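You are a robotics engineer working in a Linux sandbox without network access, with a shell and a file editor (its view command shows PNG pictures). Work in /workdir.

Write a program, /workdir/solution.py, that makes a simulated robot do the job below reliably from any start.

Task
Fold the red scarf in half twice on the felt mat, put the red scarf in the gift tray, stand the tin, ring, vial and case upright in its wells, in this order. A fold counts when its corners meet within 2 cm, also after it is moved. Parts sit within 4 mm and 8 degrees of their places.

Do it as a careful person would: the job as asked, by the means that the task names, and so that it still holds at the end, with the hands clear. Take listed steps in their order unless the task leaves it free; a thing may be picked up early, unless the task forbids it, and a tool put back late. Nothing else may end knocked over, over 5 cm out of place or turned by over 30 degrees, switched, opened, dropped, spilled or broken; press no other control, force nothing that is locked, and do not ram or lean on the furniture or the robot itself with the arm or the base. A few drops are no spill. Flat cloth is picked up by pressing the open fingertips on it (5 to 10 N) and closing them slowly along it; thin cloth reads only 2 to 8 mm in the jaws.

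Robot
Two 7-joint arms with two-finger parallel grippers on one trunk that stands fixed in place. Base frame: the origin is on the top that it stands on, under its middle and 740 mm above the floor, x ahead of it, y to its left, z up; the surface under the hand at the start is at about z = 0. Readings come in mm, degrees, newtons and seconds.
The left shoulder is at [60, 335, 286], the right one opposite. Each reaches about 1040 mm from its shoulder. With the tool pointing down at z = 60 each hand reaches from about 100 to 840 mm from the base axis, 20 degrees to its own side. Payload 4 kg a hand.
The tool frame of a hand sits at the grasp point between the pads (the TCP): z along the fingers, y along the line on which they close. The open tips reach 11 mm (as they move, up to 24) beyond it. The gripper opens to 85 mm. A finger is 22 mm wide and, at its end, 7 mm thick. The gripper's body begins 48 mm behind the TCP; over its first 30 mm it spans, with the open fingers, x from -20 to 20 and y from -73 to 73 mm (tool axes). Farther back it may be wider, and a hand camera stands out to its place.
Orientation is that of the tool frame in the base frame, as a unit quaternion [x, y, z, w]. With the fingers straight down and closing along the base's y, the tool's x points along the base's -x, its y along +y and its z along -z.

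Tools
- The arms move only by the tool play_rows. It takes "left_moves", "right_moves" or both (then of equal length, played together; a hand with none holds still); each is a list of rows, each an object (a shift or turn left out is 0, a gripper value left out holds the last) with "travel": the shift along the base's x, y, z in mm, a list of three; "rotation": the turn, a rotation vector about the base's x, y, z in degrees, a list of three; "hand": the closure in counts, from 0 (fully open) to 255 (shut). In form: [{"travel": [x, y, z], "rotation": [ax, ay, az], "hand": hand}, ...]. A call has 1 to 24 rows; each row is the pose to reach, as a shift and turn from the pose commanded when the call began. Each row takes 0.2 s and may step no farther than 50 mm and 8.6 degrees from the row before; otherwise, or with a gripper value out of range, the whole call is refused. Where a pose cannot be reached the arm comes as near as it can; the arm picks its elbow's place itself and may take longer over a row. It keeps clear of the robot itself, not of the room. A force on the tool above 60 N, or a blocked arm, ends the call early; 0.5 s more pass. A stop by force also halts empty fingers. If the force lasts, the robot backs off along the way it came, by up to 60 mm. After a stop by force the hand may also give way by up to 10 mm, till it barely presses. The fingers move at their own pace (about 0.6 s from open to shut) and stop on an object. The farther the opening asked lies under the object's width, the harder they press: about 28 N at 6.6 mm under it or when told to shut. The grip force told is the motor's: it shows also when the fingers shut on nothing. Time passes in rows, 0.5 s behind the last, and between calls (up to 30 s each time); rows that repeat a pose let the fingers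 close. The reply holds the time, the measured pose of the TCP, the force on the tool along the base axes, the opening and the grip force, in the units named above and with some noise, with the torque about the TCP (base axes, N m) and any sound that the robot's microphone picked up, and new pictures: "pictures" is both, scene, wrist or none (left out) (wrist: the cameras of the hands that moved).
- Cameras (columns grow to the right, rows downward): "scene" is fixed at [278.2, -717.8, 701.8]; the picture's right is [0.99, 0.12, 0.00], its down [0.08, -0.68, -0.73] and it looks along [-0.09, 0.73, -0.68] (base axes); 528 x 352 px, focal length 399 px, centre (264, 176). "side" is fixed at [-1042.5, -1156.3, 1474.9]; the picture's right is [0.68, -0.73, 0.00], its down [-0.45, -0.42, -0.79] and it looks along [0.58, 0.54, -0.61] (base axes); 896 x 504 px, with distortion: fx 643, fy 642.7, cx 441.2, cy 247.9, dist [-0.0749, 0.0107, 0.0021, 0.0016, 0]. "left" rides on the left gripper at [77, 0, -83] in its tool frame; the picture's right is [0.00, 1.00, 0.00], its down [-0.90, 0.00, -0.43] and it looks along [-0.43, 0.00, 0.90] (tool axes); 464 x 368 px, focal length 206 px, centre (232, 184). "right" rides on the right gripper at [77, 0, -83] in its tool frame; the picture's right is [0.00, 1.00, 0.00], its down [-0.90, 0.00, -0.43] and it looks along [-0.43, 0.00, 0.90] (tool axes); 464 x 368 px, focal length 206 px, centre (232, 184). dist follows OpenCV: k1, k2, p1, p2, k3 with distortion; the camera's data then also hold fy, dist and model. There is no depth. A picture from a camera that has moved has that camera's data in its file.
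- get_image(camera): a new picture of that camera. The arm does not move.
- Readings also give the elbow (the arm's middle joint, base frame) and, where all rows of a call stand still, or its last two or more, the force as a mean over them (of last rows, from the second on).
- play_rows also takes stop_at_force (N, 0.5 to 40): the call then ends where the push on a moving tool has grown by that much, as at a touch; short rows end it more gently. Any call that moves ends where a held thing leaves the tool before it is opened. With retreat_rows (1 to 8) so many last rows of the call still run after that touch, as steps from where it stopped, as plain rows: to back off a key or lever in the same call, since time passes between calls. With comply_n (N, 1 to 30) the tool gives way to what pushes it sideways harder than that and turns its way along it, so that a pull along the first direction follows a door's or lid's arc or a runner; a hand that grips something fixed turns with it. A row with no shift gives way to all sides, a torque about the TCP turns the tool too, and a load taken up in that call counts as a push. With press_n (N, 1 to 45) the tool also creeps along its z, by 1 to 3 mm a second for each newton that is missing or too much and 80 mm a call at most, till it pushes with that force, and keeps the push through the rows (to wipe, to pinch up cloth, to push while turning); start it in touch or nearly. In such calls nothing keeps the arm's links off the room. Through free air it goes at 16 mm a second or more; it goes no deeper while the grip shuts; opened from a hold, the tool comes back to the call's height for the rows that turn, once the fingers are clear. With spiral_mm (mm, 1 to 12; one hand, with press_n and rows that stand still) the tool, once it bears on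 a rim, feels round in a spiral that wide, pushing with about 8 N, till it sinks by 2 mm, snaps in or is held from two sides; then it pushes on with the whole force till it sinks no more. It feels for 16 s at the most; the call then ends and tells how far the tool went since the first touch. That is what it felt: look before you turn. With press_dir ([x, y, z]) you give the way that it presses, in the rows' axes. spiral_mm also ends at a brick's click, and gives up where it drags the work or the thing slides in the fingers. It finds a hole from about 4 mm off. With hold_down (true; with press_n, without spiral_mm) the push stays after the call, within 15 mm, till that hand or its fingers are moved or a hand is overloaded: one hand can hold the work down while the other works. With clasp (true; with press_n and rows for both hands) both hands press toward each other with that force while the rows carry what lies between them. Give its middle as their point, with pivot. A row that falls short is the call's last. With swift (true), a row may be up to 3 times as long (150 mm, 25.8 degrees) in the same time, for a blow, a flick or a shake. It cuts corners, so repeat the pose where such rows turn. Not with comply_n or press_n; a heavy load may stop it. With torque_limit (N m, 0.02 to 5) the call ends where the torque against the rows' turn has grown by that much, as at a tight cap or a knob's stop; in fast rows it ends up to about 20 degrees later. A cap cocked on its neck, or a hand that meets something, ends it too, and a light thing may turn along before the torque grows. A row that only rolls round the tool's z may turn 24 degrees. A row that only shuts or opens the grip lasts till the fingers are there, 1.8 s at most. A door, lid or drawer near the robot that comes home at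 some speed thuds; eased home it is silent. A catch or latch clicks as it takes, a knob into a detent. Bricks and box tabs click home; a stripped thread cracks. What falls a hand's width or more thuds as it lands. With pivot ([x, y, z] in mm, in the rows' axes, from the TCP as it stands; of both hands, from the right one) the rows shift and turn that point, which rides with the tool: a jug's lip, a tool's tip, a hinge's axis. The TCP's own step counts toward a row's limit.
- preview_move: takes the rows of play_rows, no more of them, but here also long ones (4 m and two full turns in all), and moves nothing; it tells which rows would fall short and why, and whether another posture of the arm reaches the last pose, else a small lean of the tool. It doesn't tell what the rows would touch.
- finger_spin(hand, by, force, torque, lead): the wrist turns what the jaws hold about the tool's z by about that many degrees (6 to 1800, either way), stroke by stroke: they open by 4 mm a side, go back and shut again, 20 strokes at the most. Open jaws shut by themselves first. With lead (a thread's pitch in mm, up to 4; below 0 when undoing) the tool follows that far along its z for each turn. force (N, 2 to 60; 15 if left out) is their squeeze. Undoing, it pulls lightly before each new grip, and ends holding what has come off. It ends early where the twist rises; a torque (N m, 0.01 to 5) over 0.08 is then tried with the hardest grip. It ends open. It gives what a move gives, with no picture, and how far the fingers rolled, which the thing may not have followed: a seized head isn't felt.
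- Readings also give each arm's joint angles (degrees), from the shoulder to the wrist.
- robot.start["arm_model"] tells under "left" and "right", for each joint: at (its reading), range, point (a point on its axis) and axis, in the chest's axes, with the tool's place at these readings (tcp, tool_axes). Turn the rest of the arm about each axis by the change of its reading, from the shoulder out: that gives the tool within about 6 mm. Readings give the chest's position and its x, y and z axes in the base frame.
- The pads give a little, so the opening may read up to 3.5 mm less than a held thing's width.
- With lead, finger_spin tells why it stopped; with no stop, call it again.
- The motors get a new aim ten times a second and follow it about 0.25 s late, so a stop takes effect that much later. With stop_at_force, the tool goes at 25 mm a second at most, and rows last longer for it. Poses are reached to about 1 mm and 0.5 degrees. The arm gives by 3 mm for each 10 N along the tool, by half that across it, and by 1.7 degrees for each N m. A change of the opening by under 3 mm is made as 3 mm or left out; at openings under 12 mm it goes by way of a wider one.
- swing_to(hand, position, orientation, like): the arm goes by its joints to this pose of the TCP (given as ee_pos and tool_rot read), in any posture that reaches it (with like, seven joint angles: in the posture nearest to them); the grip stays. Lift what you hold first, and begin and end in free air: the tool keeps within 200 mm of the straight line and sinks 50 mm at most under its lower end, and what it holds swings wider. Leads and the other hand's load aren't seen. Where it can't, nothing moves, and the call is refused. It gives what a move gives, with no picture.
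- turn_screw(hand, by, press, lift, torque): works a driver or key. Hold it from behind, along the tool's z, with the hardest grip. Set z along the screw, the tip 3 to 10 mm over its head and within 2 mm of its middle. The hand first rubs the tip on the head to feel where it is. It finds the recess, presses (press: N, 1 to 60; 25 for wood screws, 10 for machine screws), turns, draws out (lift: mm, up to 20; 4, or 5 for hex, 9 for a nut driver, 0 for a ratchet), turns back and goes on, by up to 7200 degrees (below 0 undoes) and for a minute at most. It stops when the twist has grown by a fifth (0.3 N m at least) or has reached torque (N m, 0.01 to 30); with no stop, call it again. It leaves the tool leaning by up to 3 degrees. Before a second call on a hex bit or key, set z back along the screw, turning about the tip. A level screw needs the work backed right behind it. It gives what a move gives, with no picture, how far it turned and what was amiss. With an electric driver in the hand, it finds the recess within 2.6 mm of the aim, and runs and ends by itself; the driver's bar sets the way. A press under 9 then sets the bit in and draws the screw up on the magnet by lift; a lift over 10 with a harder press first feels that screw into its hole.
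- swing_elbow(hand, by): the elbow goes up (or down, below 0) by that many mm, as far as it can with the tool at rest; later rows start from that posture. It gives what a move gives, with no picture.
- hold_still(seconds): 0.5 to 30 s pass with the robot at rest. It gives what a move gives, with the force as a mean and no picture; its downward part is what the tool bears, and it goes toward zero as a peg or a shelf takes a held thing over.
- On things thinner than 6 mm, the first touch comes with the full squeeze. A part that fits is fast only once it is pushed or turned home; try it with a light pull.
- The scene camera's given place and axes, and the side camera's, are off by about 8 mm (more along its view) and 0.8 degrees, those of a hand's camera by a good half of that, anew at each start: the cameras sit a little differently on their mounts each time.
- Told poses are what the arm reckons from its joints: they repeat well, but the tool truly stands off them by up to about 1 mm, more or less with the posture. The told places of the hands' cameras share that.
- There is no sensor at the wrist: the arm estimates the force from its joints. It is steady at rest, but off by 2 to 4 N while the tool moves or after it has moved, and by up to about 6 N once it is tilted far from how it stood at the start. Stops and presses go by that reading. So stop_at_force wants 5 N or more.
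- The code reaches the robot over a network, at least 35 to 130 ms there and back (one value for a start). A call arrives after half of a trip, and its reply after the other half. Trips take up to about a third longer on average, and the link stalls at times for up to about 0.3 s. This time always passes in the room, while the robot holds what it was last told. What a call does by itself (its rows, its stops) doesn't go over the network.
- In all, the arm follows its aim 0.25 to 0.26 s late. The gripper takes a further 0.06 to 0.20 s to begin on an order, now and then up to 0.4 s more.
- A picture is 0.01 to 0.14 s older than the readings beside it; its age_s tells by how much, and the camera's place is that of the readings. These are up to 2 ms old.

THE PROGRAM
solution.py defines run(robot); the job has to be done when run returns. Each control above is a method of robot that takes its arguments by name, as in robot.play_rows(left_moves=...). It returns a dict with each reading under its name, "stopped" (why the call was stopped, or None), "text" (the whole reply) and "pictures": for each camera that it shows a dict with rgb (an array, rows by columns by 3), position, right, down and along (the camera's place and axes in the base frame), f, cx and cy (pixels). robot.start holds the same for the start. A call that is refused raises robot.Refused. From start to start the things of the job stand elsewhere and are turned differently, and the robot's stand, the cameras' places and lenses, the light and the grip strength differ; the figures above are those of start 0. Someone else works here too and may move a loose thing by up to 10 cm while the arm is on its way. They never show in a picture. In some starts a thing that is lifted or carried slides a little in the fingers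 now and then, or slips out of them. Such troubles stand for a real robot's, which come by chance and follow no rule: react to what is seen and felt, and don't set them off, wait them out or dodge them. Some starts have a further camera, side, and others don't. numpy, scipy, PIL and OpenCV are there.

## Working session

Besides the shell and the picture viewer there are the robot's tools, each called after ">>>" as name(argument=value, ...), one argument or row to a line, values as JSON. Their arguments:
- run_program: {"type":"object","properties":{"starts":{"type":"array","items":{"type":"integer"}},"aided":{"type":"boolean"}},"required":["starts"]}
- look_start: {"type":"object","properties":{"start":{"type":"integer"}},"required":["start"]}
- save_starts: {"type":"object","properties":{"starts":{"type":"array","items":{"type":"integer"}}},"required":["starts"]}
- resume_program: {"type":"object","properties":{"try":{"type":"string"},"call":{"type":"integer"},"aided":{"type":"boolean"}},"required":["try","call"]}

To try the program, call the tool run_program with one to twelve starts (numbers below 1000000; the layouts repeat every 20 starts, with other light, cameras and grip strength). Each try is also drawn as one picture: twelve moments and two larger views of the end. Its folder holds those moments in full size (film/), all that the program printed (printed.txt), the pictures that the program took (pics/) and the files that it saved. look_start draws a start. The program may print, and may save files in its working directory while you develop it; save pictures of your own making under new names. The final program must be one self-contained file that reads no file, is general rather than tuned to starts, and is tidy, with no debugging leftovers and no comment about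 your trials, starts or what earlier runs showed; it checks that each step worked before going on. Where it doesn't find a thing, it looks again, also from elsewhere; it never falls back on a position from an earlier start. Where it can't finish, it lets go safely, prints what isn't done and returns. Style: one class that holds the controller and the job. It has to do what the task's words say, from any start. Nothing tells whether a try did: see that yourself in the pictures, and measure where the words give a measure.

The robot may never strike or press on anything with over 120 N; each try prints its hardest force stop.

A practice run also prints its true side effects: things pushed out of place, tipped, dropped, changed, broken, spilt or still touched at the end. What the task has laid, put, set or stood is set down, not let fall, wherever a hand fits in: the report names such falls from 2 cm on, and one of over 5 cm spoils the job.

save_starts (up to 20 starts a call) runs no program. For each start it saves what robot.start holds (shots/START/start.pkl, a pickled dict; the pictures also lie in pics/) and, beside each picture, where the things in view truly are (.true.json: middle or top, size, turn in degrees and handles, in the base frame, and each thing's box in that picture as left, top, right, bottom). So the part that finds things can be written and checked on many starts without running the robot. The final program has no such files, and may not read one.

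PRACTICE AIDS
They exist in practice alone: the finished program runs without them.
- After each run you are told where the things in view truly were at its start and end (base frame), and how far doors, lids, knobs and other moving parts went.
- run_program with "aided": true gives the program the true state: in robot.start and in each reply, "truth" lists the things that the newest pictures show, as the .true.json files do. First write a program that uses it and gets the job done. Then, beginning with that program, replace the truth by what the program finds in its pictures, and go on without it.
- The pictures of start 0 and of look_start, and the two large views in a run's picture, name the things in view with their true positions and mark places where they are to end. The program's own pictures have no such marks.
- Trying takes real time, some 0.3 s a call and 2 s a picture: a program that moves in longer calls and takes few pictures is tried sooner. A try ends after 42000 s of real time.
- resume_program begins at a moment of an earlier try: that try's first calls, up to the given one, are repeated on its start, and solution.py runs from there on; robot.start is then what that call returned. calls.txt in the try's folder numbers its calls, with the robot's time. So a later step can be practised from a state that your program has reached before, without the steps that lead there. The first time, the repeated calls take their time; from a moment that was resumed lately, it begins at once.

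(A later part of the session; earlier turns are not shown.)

>>> run_program(
  starts=[760,180,1,2,3,5,7,8,10,13,17,18],
  aided=true,
)

```text
start 760: the program ran to its end; ended at 286 s after 158 calls; force stops 0; side effects: none; picture: runs/039_start760/film.png
truly, at the start (base frame, mm): red scarf middle [400.0, 353.0, 3.0], its own corners [[220.0, 533.0, 3.0], [220.0, 173.0, 3.0], [580.0, 173.0, 3.0], [580.0, 533.0, 3.0]], 100% lying open; felt mat top [460.0, 373.0, 3.0], turned 90.0 degrees; gift tray top [292.0, -37.0, 4.0], turned 90.0 degrees; hair pin tin middle [81.0, -224.0, 13.0], turned -163.0 degrees; wooden scarf ring middle [187.0, -309.0, 13.0], turned 4.0 degrees; glitter vial middle [101.0, -143.0, 21.0], turned -26.0 degrees; brooch case middle [392.0, -306.0, 15.0], turned -133.0 degrees; small wicker basket middle [504.0, -78.0, 20.0], turned -91.0 degrees; gift tray middle [292.0, -77.0, 15.0], turned -90.0 degrees
truly, at the end (base frame, mm): red scarf middle [297.0, -42.0, 12.0], its own corners [[333.0, -92.0, 10.0], [332.0, -83.0, 5.0], [327.0, -88.0, 6.0], [329.0, -92.0, 5.0]], 21% lying open; felt mat top [460.0, 373.0, 3.0], turned 90.0 degrees; gift tray top [293.0, -39.0, 4.0], turned 90.0 degrees; hair pin tin middle [368.0, -187.0, 21.0], turned 107.0 degrees; wooden scarf ring middle [308.0, -185.0, 21.0], turned 43.0 degrees; glitter vial middle [258.0, -177.0, 27.0], turned -140.0 degrees; brooch case middle [215.0, -185.0, 23.0], turned 180.0 degrees; gift tray middle [293.0, -79.0, 15.0], turned -90.0 degrees; bare hair stick middle [232.0, -446.0, 22.0], turned -90.0 degrees; bare hair stick middle [232.0, -484.0, 22.0], turned -90.0 degrees; stick rest middle [210.0, -485.0, 11.0], turned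 -90.0 degrees; small wicker basket middle [504.0, -78.0, 20.0], turned -91.0 degrees; bare hair stick middle [232.0, -522.0, 22.0], turned -90.0 degrees; folded teal t-shirt middle [345.0, 768.0, 31.0], turned -89.0 degrees; folded teal t-shirt middle [355.0, 772.0, 10.0], turned -91.0 degrees
The scarf lies folded in the tray and the four parts stand in their wells.

start 180: the program ran to its end; ended at 226 s after 131 calls; force stops 0; side effects: none; picture: runs/039_start180/film.png
truly, at the start (base frame, mm): red scarf middle [400.0, 353.0, 3.0], its own corners [[220.0, 533.0, 3.0], [220.0, 173.0, 3.0], [580.0, 173.0, 3.0], [580.0, 533.0, 3.0]], 100% lying open; felt mat top [460.0, 373.0, 3.0], turned 90.0 degrees; gift tray top [292.0, -38.0, 4.0], turned 90.0 degrees; hair pin tin middle [81.0, -224.0, 13.0], turned -163.0 degrees; wooden scarf ring middle [187.0, -309.0, 13.0], turned 4.0 degrees; glitter vial middle [101.0, -143.0, 21.0], turned -26.0 degrees; brooch case middle [392.0, -306.0, 15.0], turned -133.0 degrees; small wicker basket middle [504.0, -79.0, 20.0], turned -91.0 degrees; gift tray middle [292.0, -78.0, 15.0], turned -90.0 degrees
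truly, at the end (base frame, mm): red scarf middle [297.0, -34.0, 11.0], its own corners [[331.0, -88.0, 5.0], [327.0, -87.0, 4.0], [328.0, -98.0, 4.0], [331.0, -86.0, 5.0]], 21% lying open; felt mat top [460.0, 373.0, 3.0], turned 90.0 degrees; gift tray top [293.0, -39.0, 4.0], turned 90.0 degrees; hair pin tin middle [367.0, -186.0, 21.0], turned 107.0 degrees; wooden scarf ring middle [187.0, -309.0, 13.0], turned 4.0 degrees; glitter vial middle [101.0, -143.0, 21.0], turned -26.0 degrees; brooch case middle [392.0, -306.0, 15.0], turned -133.0 degrees; gift tray middle [293.0, -79.0, 15.0], turned -90.0 degrees; folded teal t-shirt middle [345.0, 768.0, 31.0], turned -89.0 degrees; folded teal t-shirt middle [355.0, 772.0, 10.0], turned -91.0 degrees; bare hair stick middle [232.0, -447.0, 22.0], turned -90.0 degrees
Stopped: the hand cannot get at the ring. Not done: ring, vial, case.

start 1: the program ran to its end; ended at 132 s after 69 calls; force stops 0; side effects: none; picture: runs/039_start1/film.png
truly, at the start (base frame, mm): red scarf middle [400.0, 353.0, 3.0], its own corners [[220.0, 533.0, 3.0], [220.0, 173.0, 3.0], [580.0, 173.0, 3.0], [580.0, 533.0, 3.0]], 100% lying open; felt mat top [460.0, 373.0, 3.0], turned 90.0 degrees; gift tray top [292.0, -37.0, 4.0], turned 90.0 degrees; hair pin tin middle [217.0, -318.0, 13.0], turned 50.0 degrees; wooden scarf ring middle [302.0, -301.0, 13.0], turned -33.0 degrees; glitter vial middle [503.0, -315.0, 21.0], turned 85.0 degrees; brooch case middle [396.0, -309.0, 15.0], turned -169.0 degrees; small wicker basket middle [566.0, -109.0, 20.0], turned -74.0 degrees; hair stick pattern card middle [619.0, -645.0, 133.0], turned -90.0 degrees; gift tray middle [292.0, -77.0, 15.0],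 turned -90.0 degrees; bare hair stick middle [232.0, -446.0, 22.0], turned -90.0 degrees; bare hair stick middle [232.0, -484.0, 22.0], turned -90.0 degrees; bare hair stick middle [232.0, -522.0, 22.0], turned -90.0 degrees; stick rest middle [210.0, -485.0, 11.0], turned -90.0 degrees
truly, at the end (base frame, mm): red scarf middle [400.0, 263.0, 9.0], its own corners [[534.0, 272.0, 3.0], [446.0, 157.0, 3.0], [459.0, 135.0, 3.0], [540.0, 306.0, 3.0]], 32% lying open; gift tray top [292.0, -37.0, 4.0], turned 90.0 degrees; hair pin tin middle [217.0, -318.0, 13.0], turned 50.0 degrees; wooden scarf ring middle [302.0, -301.0, 13.0], turned -33.0 degrees; glitter vial middle [503.0, -315.0, 21.0], turned 85.0 degrees; brooch case middle [396.0, -309.0, 15.0], turned -169.0 degrees; gift tray middle [292.0, -77.0, 15.0], turned -90.0 degrees; small wicker basket middle [566.0, -109.0, 20.0], turned -74.0 degrees; bare hair stick middle [232.0, -446.0, 22.0], turned -90.0 degrees
Stopped: the scarf slipped out of the fingers. Not done: second fold, scarf in the tray, tin, ring, vial, case.

start 2: the program ran to its end; ended at 342 s after 176 calls; force stops 0; side effects: none; picture: runs/039_start2/film.png
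truly, at the start (base frame, mm): red scarf middle [400.0, 153.0, 3.0], its own corners [[220.0, 333.0, 3.0], [220.0, -27.0, 3.0], [580.0, -27.0, 3.0], [580.0, 333.0, 3.0]], 100% lying open; felt mat top [460.0, 173.0, 3.0], turned 90.0 degrees; gift tray top [292.0, -237.0, 4.0], turned 90.0 degrees; hair pin tin middle [545.0, -533.0, 13.0], turned -57.0 degrees; wooden scarf ring middle [162.0, -542.0, 13.0], turned -142.0 degrees; glitter vial middle [370.0, -502.0, 21.0], turned 82.0 degrees; brooch case middle [302.0, -531.0, 15.0], turned -171.0 degrees; gift tray middle [292.0, -277.0, 15.0], turned -90.0 degrees; small wicker basket middle [531.0, -291.0, 20.0], turned -88.0 degrees; bare hair stick middle [232.0, -646.0, 22.0], turned -90.0 degrees; bare hair stick middle [232.0, -684.0, 22.0], turned -90.0 degrees; stick rest middle [210.0, -685.0, 11.0], turned -90.0 degrees; bare hair stick middle [232.0, -722.0, 22.0], turned -90.0 degrees; hair stick pattern card middle [619.0, -845.0, 133.0], turned -90.0 degrees
truly, at the end (base frame, mm): red scarf middle [291.0, -238.0, 10.0], its own corners [[330.0, -292.0, 13.0], [329.0, -283.0, 4.0], [323.0, -287.0, 9.0], [323.0, -293.0, 12.0]], 21% lying open; gift tray top [293.0, -239.0, 4.0], turned 90.0 degrees; hair pin tin middle [367.0, -386.0, 21.0], turned -147.0 degrees; wooden scarf ring middle [162.0, -542.0, 13.0], turned -142.0 degrees; glitter vial middle [370.0, -502.0, 21.0], turned 82.0 degrees; brooch case middle [302.0, -531.0, 15.0], turned -171.0 degrees; bare hair stick middle [232.0, -646.0, 22.0], turned -90.0 degrees; bare hair stick middle [232.0, -684.0, 22.0], turned -90.0 degrees; stick rest middle [210.0, -685.0, 11.0], turned -90.0 degrees; bare hair stick middle [232.0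, -722.0, 22.0], turned -90.0 degrees; gift tray middle [293.0, -279.0, 15.0], turned -90.0 degrees; spacer bead middle [160.0, -830.0, 8.0], turned -90.0 degrees; pearl bead middle [210.0, -830.0, 11.0], turned -90.0 degrees; pearl bead middle [260.0, -830.0, 11.0], turned -90.0 degrees; folded teal t-shirt middle [345.0, 568.0, 31.0], turned -89.0 degrees; folded teal t-shirt middle [355.0, 572.0, 10.0], turned -91.0 degrees
Stopped: the ring does not keep still. Not done: ring, vial, case.

start 3: the program ran to its end; ended at 297 s after 171 calls; force stops 0; side effects: none; picture: runs/039_start3/film.png
truly, at the start (base frame, mm): red scarf middle [400.0, 353.0, 3.0], its own corners [[220.0, 533.0, 3.0], [220.0, 173.0, 3.0], [580.0, 173.0, 3.0], [580.0, 533.0, 3.0]], 100% lying open; felt mat top [460.0, 373.0, 3.0], turned 90.0 degrees; gift tray top [292.0, -37.0, 4.0], turned 90.0 degrees; hair pin tin middle [21.0, -241.0, 13.0], turned 1.0 degrees; wooden scarf ring middle [322.0, -288.0, 13.0], turned 91.0 degrees; glitter vial middle [374.0, -270.0, 21.0], turned -58.0 degrees; brooch case middle [108.0, -138.0, 15.0], turned 102.0 degrees; small wicker basket middle [523.0, -125.0, 20.0], turned -90.0 degrees; gift tray middle [292.0, -77.0, 15.0], turned -90.0 degrees; bare hair stick middle [232.0, -446.0, 22.0], turned -90.0 degrees
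truly, at the end (base frame, mm): red scarf middle [297.0, -38.0, 10.0], its own corners [[337.0, -81.0, 6.0], [328.0, -83.0, 4.0], [321.0, -90.0, 4.0], [327.0, -102.0, 11.0]], 22% lying open; felt mat top [460.0, 373.0, 3.0], turned 90.0 degrees; gift tray top [293.0, -38.0, 4.0], turned 90.0 degrees; hair pin tin middle [365.0, -185.0, 21.0], turned -89.0 degrees; wooden scarf ring middle [307.0, -184.0, 21.0], turned 1.0 degrees; glitter vial middle [265.0, -184.0, 29.0], turned -147.0 degrees; brooch case middle [214.0, -184.0, 23.0], turned 0.0 degrees; gift tray middle [292.0, -78.0, 15.0], turned -90.0 degrees; bare hair stick middle [232.0, -446.0, 22.0], turned -90.0 degrees; bare hair stick middle [232.0, -484.0, 22.0], turned -90.0 degrees; stick rest middle [210.0, -485.0, 11.0], turned -90.0 degrees; small wicker basket middle [523.0, -125.0, 20.0], turned -90.0 degrees; bare hair stick middle [232.0, -522.0, 22.0], turned -90.0 degrees; folded teal t-shirt middle [345.0, 768.0, 31.0], turned -89.0 degrees; folded teal t-shirt middle [355.0, 772.0, 10.0], turned -91.0 degrees
The scarf lies folded in the tray and the four parts stand in their wells.

start 5: the program ran to its end; ended at 367 s after 187 calls; force stops 0; side effects: none; picture: runs/039_start5/film.png
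truly, at the start (base frame, mm): red scarf middle [400.0, 353.0, 3.0], its own corners [[220.0, 533.0, 3.0], [220.0, 173.0, 3.0], [580.0, 173.0, 3.0], [580.0, 533.0, 3.0]], 100% lying open; felt mat top [460.0, 373.0, 3.0], turned 90.0 degrees; gift tray top [292.0, -37.0, 4.0], turned 90.0 degrees; hair pin tin middle [571.0, -369.0, 13.0], turned -5.0 degrees; wooden scarf ring middle [125.0, -100.0, 13.0], turned -146.0 degrees; glitter vial middle [258.0, -361.0, 21.0], turned -35.0 degrees; brooch case middle [419.0, -350.0, 15.0], turned 14.0 degrees; small wicker basket middle [527.0, -110.0, 20.0], turned -92.0 degrees; gift tray middle [292.0, -77.0, 15.0], turned -90.0 degrees; bare hair stick middle [232.0, -446.0, 22.0], turned -90.0 degrees; bare hair stick middle [232.0, -484.0, 22.0], turned -90.0 degrees
truly, at the end (base frame, mm): red scarf middle [294.0, -40.0, 12.0], its own corners [[328.0, -90.0, 4.0], [329.0, -83.0, 4.0], [323.0, -92.0, 4.0], [323.0, -99.0, 7.0]], 20% lying open; felt mat top [460.0, 373.0, 3.0], turned 90.0 degrees; gift tray top [293.0, -40.0, 4.0], turned 90.0 degrees; hair pin tin middle [367.0, -187.0, 21.0], turned -96.0 degrees; wooden scarf ring middle [125.0, -100.0, 13.0], turned -146.0 degrees; glitter vial middle [258.0, -361.0, 21.0], turned -35.0 degrees; brooch case middle [419.0, -350.0, 15.0], turned 14.0 degrees; gift tray middle [293.0, -80.0, 15.0], turned -90.0 degrees; folded teal t-shirt middle [345.0, 768.0, 31.0], turned -89.0 degrees; folded teal t-shirt middle [355.0, 772.0, 10.0], turned -91.0 degrees
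Stopped: the ring does not keep still. Not done: ring, vial, case.

start 7: the program ran to its end; ended at 175 s after 82 calls; force stops 0; side effects: none; picture: runs/039_start7/film.png
truly, at the start (base frame, mm): red scarf middle [400.0, 353.0, 3.0], its own corners [[220.0, 533.0, 3.0], [220.0, 173.0, 3.0], [580.0, 173.0, 3.0], [580.0, 533.0, 3.0]], 100% lying open; felt mat top [460.0, 373.0, 3.0], turned 90.0 degrees; gift tray top [292.0, -37.0, 4.0], turned 90.0 degrees; hair pin tin middle [210.0, -329.0, 13.0], turned -32.0 degrees; wooden scarf ring middle [321.0, -326.0, 13.0], turned -25.0 degrees; glitter vial middle [134.0, -225.0, 21.0], turned 160.0 degrees; brooch case middle [548.0, -322.0, 15.0], turned -35.0 degrees; small wicker basket middle [529.0, -102.0, 20.0], turned -93.0 degrees; gift tray middle [292.0, -77.0, 15.0], turned -90.0 degrees
truly, at the end (base frame, mm): red scarf middle [278.0, 64.0, 27.0], its own corners [[311.0, -46.0, 4.0], [319.0, 127.0, 6.0], [309.0, 165.0, 3.0], [306.0, 60.0, 27.0]], 21% lying open; felt mat top [460.0, 373.0, 3.0], turned 90.0 degrees; gift tray top [292.0, -37.0, 4.0], turned 90.0 degrees; hair pin tin middle [210.0, -329.0, 13.0], turned -32.0 degrees; wooden scarf ring middle [321.0, -326.0, 13.0], turned -25.0 degrees; glitter vial middle [134.0, -225.0, 21.0], turned 160.0 degrees; brooch case middle [548.0, -322.0, 15.0], turned -35.0 degrees; gift tray middle [292.0, -77.0, 15.0], turned -90.0 degrees; small wicker basket middle [529.0, -102.0, 20.0], turned -93.0 degrees; folded teal t-shirt middle [345.0, 768.0, 31.0], turned -89.0 degrees; folded teal t-shirt middle [355.0, 772.0, 10.0], turned -91.0 degrees
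Stopped: the scarf does not lie inside the tray's bay. Not done: scarf in the tray, tin, ring, vial, case.

start 8: the program ran to its end; ended at 292 s after 168 calls; force stops 0; side effects: none; picture: runs/039_start8/film.png
truly, at the start (base frame, mm): red scarf middle [400.0, 353.0, 3.0], its own corners [[220.0, 533.0, 3.0], [220.0, 173.0, 3.0], [580.0, 173.0, 3.0], [580.0, 533.0, 3.0]], 100% lying open; felt mat top [460.0, 373.0, 3.0], turned 90.0 degrees; gift tray top [292.0, -37.0, 4.0], turned 90.0 degrees; hair pin tin middle [267.0, -333.0, 13.0], turned -120.0 degrees; wooden scarf ring middle [85.0, -215.0, 13.0], turned -64.0 degrees; glitter vial middle [419.0, -371.0, 21.0], turned 118.0 degrees; brooch case middle [506.0, -316.0, 15.0], turned 105.0 degrees; small wicker basket middle [502.0, -87.0, 20.0], turned -92.0 degrees; gift tray middle [292.0, -77.0, 15.0], turned -90.0 degrees; bare hair stick middle [232.0, -446.0, 22.0], turned -90.0 degrees; bare hair stick middle [232.0, -484.0, 22.0], turned -90.0 degrees; stick rest middle [210.0, -485.0, 11.0], turned -90.0 degrees; bare hair stick middle [232.0, -522.0, 22.0], turned -90.0 degrees; hair stick pattern card middle [619.0, -645.0, 133.0], turned -90.0 degrees
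truly, at the end (base frame, mm): red scarf middle [302.0, -39.0, 11.0], its own corners [[334.0, -92.0, 4.0], [332.0, -87.0, 7.0], [329.0, -95.0, 5.0], [330.0, -95.0, 7.0]], 21% lying open; felt mat top [460.0, 373.0, 3.0], turned 90.0 degrees; gift tray top [297.0, -40.0, 4.0], turned 90.0 degrees; hair pin tin middle [371.0, -188.0, 21.0], turned -136.0 degrees; wooden scarf ring middle [313.0, -187.0, 21.0], turned -162.0 degrees; glitter vial middle [262.0, -179.0, 26.0], turned 36.0 degrees; brooch case middle [219.0, -188.0, 23.0], turned 0.0 degrees; small wicker basket middle [502.0, -87.0, 20.0], turned -92.0 degrees; folded teal t-shirt middle [345.0, 768.0, 31.0], turned -89.0 degrees; folded teal t-shirt middle [355.0, 772.0, 10.0], turned -91.0 degrees
Stopped: the case is not in sight. Not done: case.

start 10: the program ran to its end; ended at 228 s after 110 calls; force stops 0; side effects: none; picture: runs/039_start10/film.png
truly, at the start (base frame, mm): red scarf middle [400.0, 353.0, 3.0], its own corners [[220.0, 533.0, 3.0], [220.0, 173.0, 3.0], [580.0, 173.0, 3.0], [580.0, 533.0, 3.0]], 100% lying open; felt mat top [460.0, 373.0, 3.0], turned 90.0 degrees; gift tray top [292.0, -37.0, 4.0], turned 90.0 degrees; hair pin tin middle [593.0, -300.0, 13.0], turned 20.0 degrees; wooden scarf ring middle [355.0, -286.0, 13.0], turned 100.0 degrees; glitter vial middle [115.0, -228.0, 21.0], turned -153.0 degrees; brooch case middle [450.0, -291.0, 15.0], turned 18.0 degrees; small wicker basket middle [512.0, -85.0, 20.0], turned -89.0 degrees; gift tray middle [292.0, -77.0, 15.0], turned -90.0 degrees; bare hair stick middle [232.0, -446.0, 22.0], turned -90.0 degrees
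truly, at the end (base frame, mm): red scarf middle [297.0, -39.0, 11.0], its own corners [[327.0, -91.0, 4.0], [326.0, -88.0, 5.0], [321.0, -97.0, 4.0], [325.0, -94.0, 6.0]], 21% lying open; felt mat top [460.0, 373.0, 3.0], turned 90.0 degrees; gift tray top [292.0, -37.0, 4.0], turned 90.0 degrees; hair pin tin middle [365.0, -185.0, 21.0], turned -79.0 degrees; wooden scarf ring middle [355.0, -286.0, 13.0], turned 100.0 degrees; glitter vial middle [115.0, -228.0, 21.0], turned -153.0 degrees; brooch case middle [450.0, -291.0, 15.0], turned 18.0 degrees; small wicker basket middle [512.0, -85.0, 20.0], turned -89.0 degrees; folded teal t-shirt middle [345.0, 768.0, 31.0], turned -89.0 degrees; folded teal t-shirt middle [355.0, 772.0, 10.0], turned -91.0 degrees
Stopped: the tin is not in sight. Not done: tin, ring, vial, case.

start 13: the program ran to its end; ended at 233 s after 111 calls; force stops 0; side effects: none; picture: runs/039_start13/film.png
truly, at the start (base frame, mm): red scarf middle [400.0, 53.0, 3.0], its own corners [[220.0, 233.0, 3.0], [220.0, -127.0, 3.0], [580.0, -127.0, 3.0], [580.0, 233.0, 3.0]], 100% lying open; felt mat top [460.0, 73.0, 3.0], turned 90.0 degrees; gift tray top [292.0, -337.0, 4.0], turned 90.0 degrees; hair pin tin middle [490.0, -626.0, 13.0], turned -103.0 degrees; wooden scarf ring middle [248.0, -629.0, 13.0], turned 62.0 degrees; glitter vial middle [131.0, -597.0, 21.0], turned -55.0 degrees; brooch case middle [358.0, -616.0, 15.0], turned -176.0 degrees; bare hair stick middle [232.0, -784.0, 22.0], turned -90.0 degrees; bare hair stick middle [232.0, -746.0, 22.0], turned -90.0 degrees; bare hair stick middle [232.0, -822.0, 22.0], turned -90.0 degrees; stick rest middle [210.0, -785.0, 11.0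], turned -90.0 degrees; pearl bead middle [210.0, -930.0, 11.0], turned -90.0 degrees; pearl bead middle [260.0, -930.0, 11.0], turned -90.0 degrees; spacer bead middle [160.0, -930.0, 8.0], turned -90.0 degrees; bead tray middle [210.0, -1030.0, 5.0], turned -90.0 degrees
truly, at the end (base frame, mm): red scarf middle [293.0, -337.0, 10.0], its own corners [[239.0, -370.0, 4.0], [244.0, -377.0, 4.0], [243.0, -369.0, 4.0], [237.0, -364.0, 6.0]], 22% lying open; felt mat top [460.0, 73.0, 3.0], turned 90.0 degrees; gift tray top [297.0, -342.0, 4.0], turned 89.0 degrees; hair pin tin middle [366.0, -491.0, 21.0], turned 168.0 degrees; wooden scarf ring middle [248.0, -629.0, 13.0], turned 62.0 degrees; glitter vial middle [131.0, -597.0, 21.0], turned -55.0 degrees; brooch case middle [358.0, -616.0, 15.0], turned -176.0 degrees; small wicker basket middle [560.0, -394.0, 20.0], turned -97.0 degrees; folded teal t-shirt middle [345.0, 468.0, 31.0], turned -89.0 degrees; folded teal t-shirt middle [355.0, 472.0, 10.0], turned -91.0 degrees
Stopped: the tin is not in sight. Not done: tin, ring, vial, case.

start 17: the program ran to its end; ended at 221 s after 108 calls; force stops 0; side effects: none; picture: runs/039_start17/film.png
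truly, at the start (base frame, mm): red scarf middle [400.0, 353.0, 3.0], its own corners [[220.0, 533.0, 3.0], [220.0, 173.0, 3.0], [580.0, 173.0, 3.0], [580.0, 533.0, 3.0]], 100% lying open; felt mat top [460.0, 373.0, 3.0], turned 90.0 degrees; gift tray top [292.0, -38.0, 4.0], turned 90.0 degrees; hair pin tin middle [338.0, -333.0, 13.0], turned 129.0 degrees; wooden scarf ring middle [109.0, -187.0, 13.0], turned 130.0 degrees; glitter vial middle [527.0, -282.0, 21.0], turned -107.0 degrees; brooch case middle [194.0, -327.0, 15.0], turned -143.0 degrees; small wicker basket middle [516.0, -85.0, 20.0], turned -87.0 degrees; gift tray middle [292.0, -78.0, 15.0], turned -90.0 degrees; bare hair stick middle [232.0, -447.0, 22.0], turned -90.0 degrees; bare hair stick middle [232.0, -485.0, 22.0], turned -90.0 degrees; stick rest middle [210.0, -485.0, 11.0], turned -90.0 degrees; bare hair stick middle [232.0, -523.0, 22.0], turned -90.0 degrees; hair stick pattern card middle [619.0, -645.0, 133.0], turned -90.0 degrees
truly, at the end (base frame, mm): red scarf middle [304.0, -40.0, 12.0], its own corners [[330.0, -92.0, 9.0], [352.0, -89.0, 4.0], [322.0, -92.0, 5.0], [327.0, -91.0, 6.0]], 21% lying open; felt mat top [460.0, 373.0, 3.0], turned 90.0 degrees; gift tray top [293.0, -41.0, 4.0], turned 90.0 degrees; hair pin tin middle [368.0, -189.0, 21.0], turned 39.0 degrees; wooden scarf ring middle [109.0, -187.0, 13.0], turned 130.0 degrees; glitter vial middle [527.0, -282.0, 21.0], turned -107.0 degrees; brooch case middle [194.0, -327.0, 15.0], turned -143.0 degrees; small wicker basket middle [516.0, -85.0, 20.0], turned -87.0 degrees; folded teal t-shirt middle [345.0, 768.0, 31.0], turned -89.0 degrees; folded teal t-shirt middle [355.0, 772.0, 10.0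], turned -91.0 degrees
Stopped: the tin is not in sight. Not done: tin, ring, vial, case.

start 18: the program ran to its end; ended at 290 s after 161 calls; force stops 0; side effects: none; picture: runs/039_start18/film.png
truly, at the start (base frame, mm): red scarf middle [350.0, 353.0, 3.0], its own corners [[170.0, 533.0, 3.0], [170.0, 173.0, 3.0], [530.0, 173.0, 3.0], [530.0, 533.0, 3.0]], 100% lying open; felt mat top [410.0, 373.0, 3.0], turned 90.0 degrees; gift tray top [242.0, -37.0, 4.0], turned 90.0 degrees; hair pin tin middle [373.0, -303.0, 13.0], turned -97.0 degrees; wooden scarf ring middle [189.0, -349.0, 13.0], turned 143.0 degrees; glitter vial middle [449.0, -348.0, 21.0], turned 24.0 degrees; brooch case middle [179.0, -275.0, 15.0], turned -66.0 degrees; small wicker basket middle [482.0, -85.0, 20.0], turned -90.0 degrees; hair stick pattern card middle [569.0, -645.0, 133.0], turned -90.0 degrees
truly, at the end (base frame, mm): red scarf middle [247.0, -37.0, 13.0], its own corners [[314.0, -65.0, 58.0], [284.0, -82.0, 4.0], [278.0, -91.0, 4.0], [282.0, -93.0, 14.0]], 21% lying open; felt mat top [410.0, 373.0, 3.0], turned 90.0 degrees; gift tray top [243.0, -38.0, 4.0], turned 90.0 degrees; hair pin tin middle [317.0, -185.0, 21.0], turned 171.0 degrees; wooden scarf ring middle [260.0, -184.0, 21.0], turned 169.0 degrees; glitter vial middle [216.0, -184.0, 29.0], turned -60.0 degrees; brooch case middle [165.0, -185.0, 23.0], turned 0.0 degrees; gift tray middle [243.0, -78.0, 15.0], turned -90.0 degrees; bare hair stick middle [182.0, -446.0, 22.0], turned -90.0 degrees; bare hair stick middle [182.0, -484.0, 22.0], turned -90.0 degrees; stick rest middle [160.0, -485.0, 11.0], turned -90.0 degrees; small wicker basket middle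 [482.0, -85.0, 20.0], turned -90.0 degrees; bare hair stick middle [182.0, -522.0, 22.0], turned -90.0 degrees; folded teal t-shirt middle [295.0, 768.0, 31.0], turned -89.0 degrees; folded teal t-shirt middle [305.0, 772.0, 10.0], turned -91.0 degrees
The scarf lies folded in the tray and the four parts stand in their wells.
```

```bash
cd /workdir && ls && wc -l dev/*.py
```

```text
an.py
dev
lg.py
pics
pred.py
runs
sheet.py
shots
solution.py
start0
tbl.py
   125 dev/base.py
     3 dev/build.py
   986 dev/core.py
     7 dev/crop.py
    33 dev/dbg.py
    45 dev/ex.py
   142 dev/exp.py
   120 dev/exp2.py
   112 dev/fold.py
    82 dev/lib.py
    64 dev/p0_head.py
   188 dev/p1_motion.py
   255 dev/p2_vision.py
   262 dev/p3_cloth.py
   217 dev/p4_parts.py
    11 dev/pin.py
    43 dev/sim.py
    47 dev/sim2.py
    13 dev/t1.py
    26 dev/t2.py
    24 dev/t3.py
    43 dev/t4.py
    15 dev/t5.py
    18 dev/tc.py
    31 dev/tv1.py
    67 dev/vis0.py
    13 dev/viz.py
    94 dev/wrap.py
  3086 total
```

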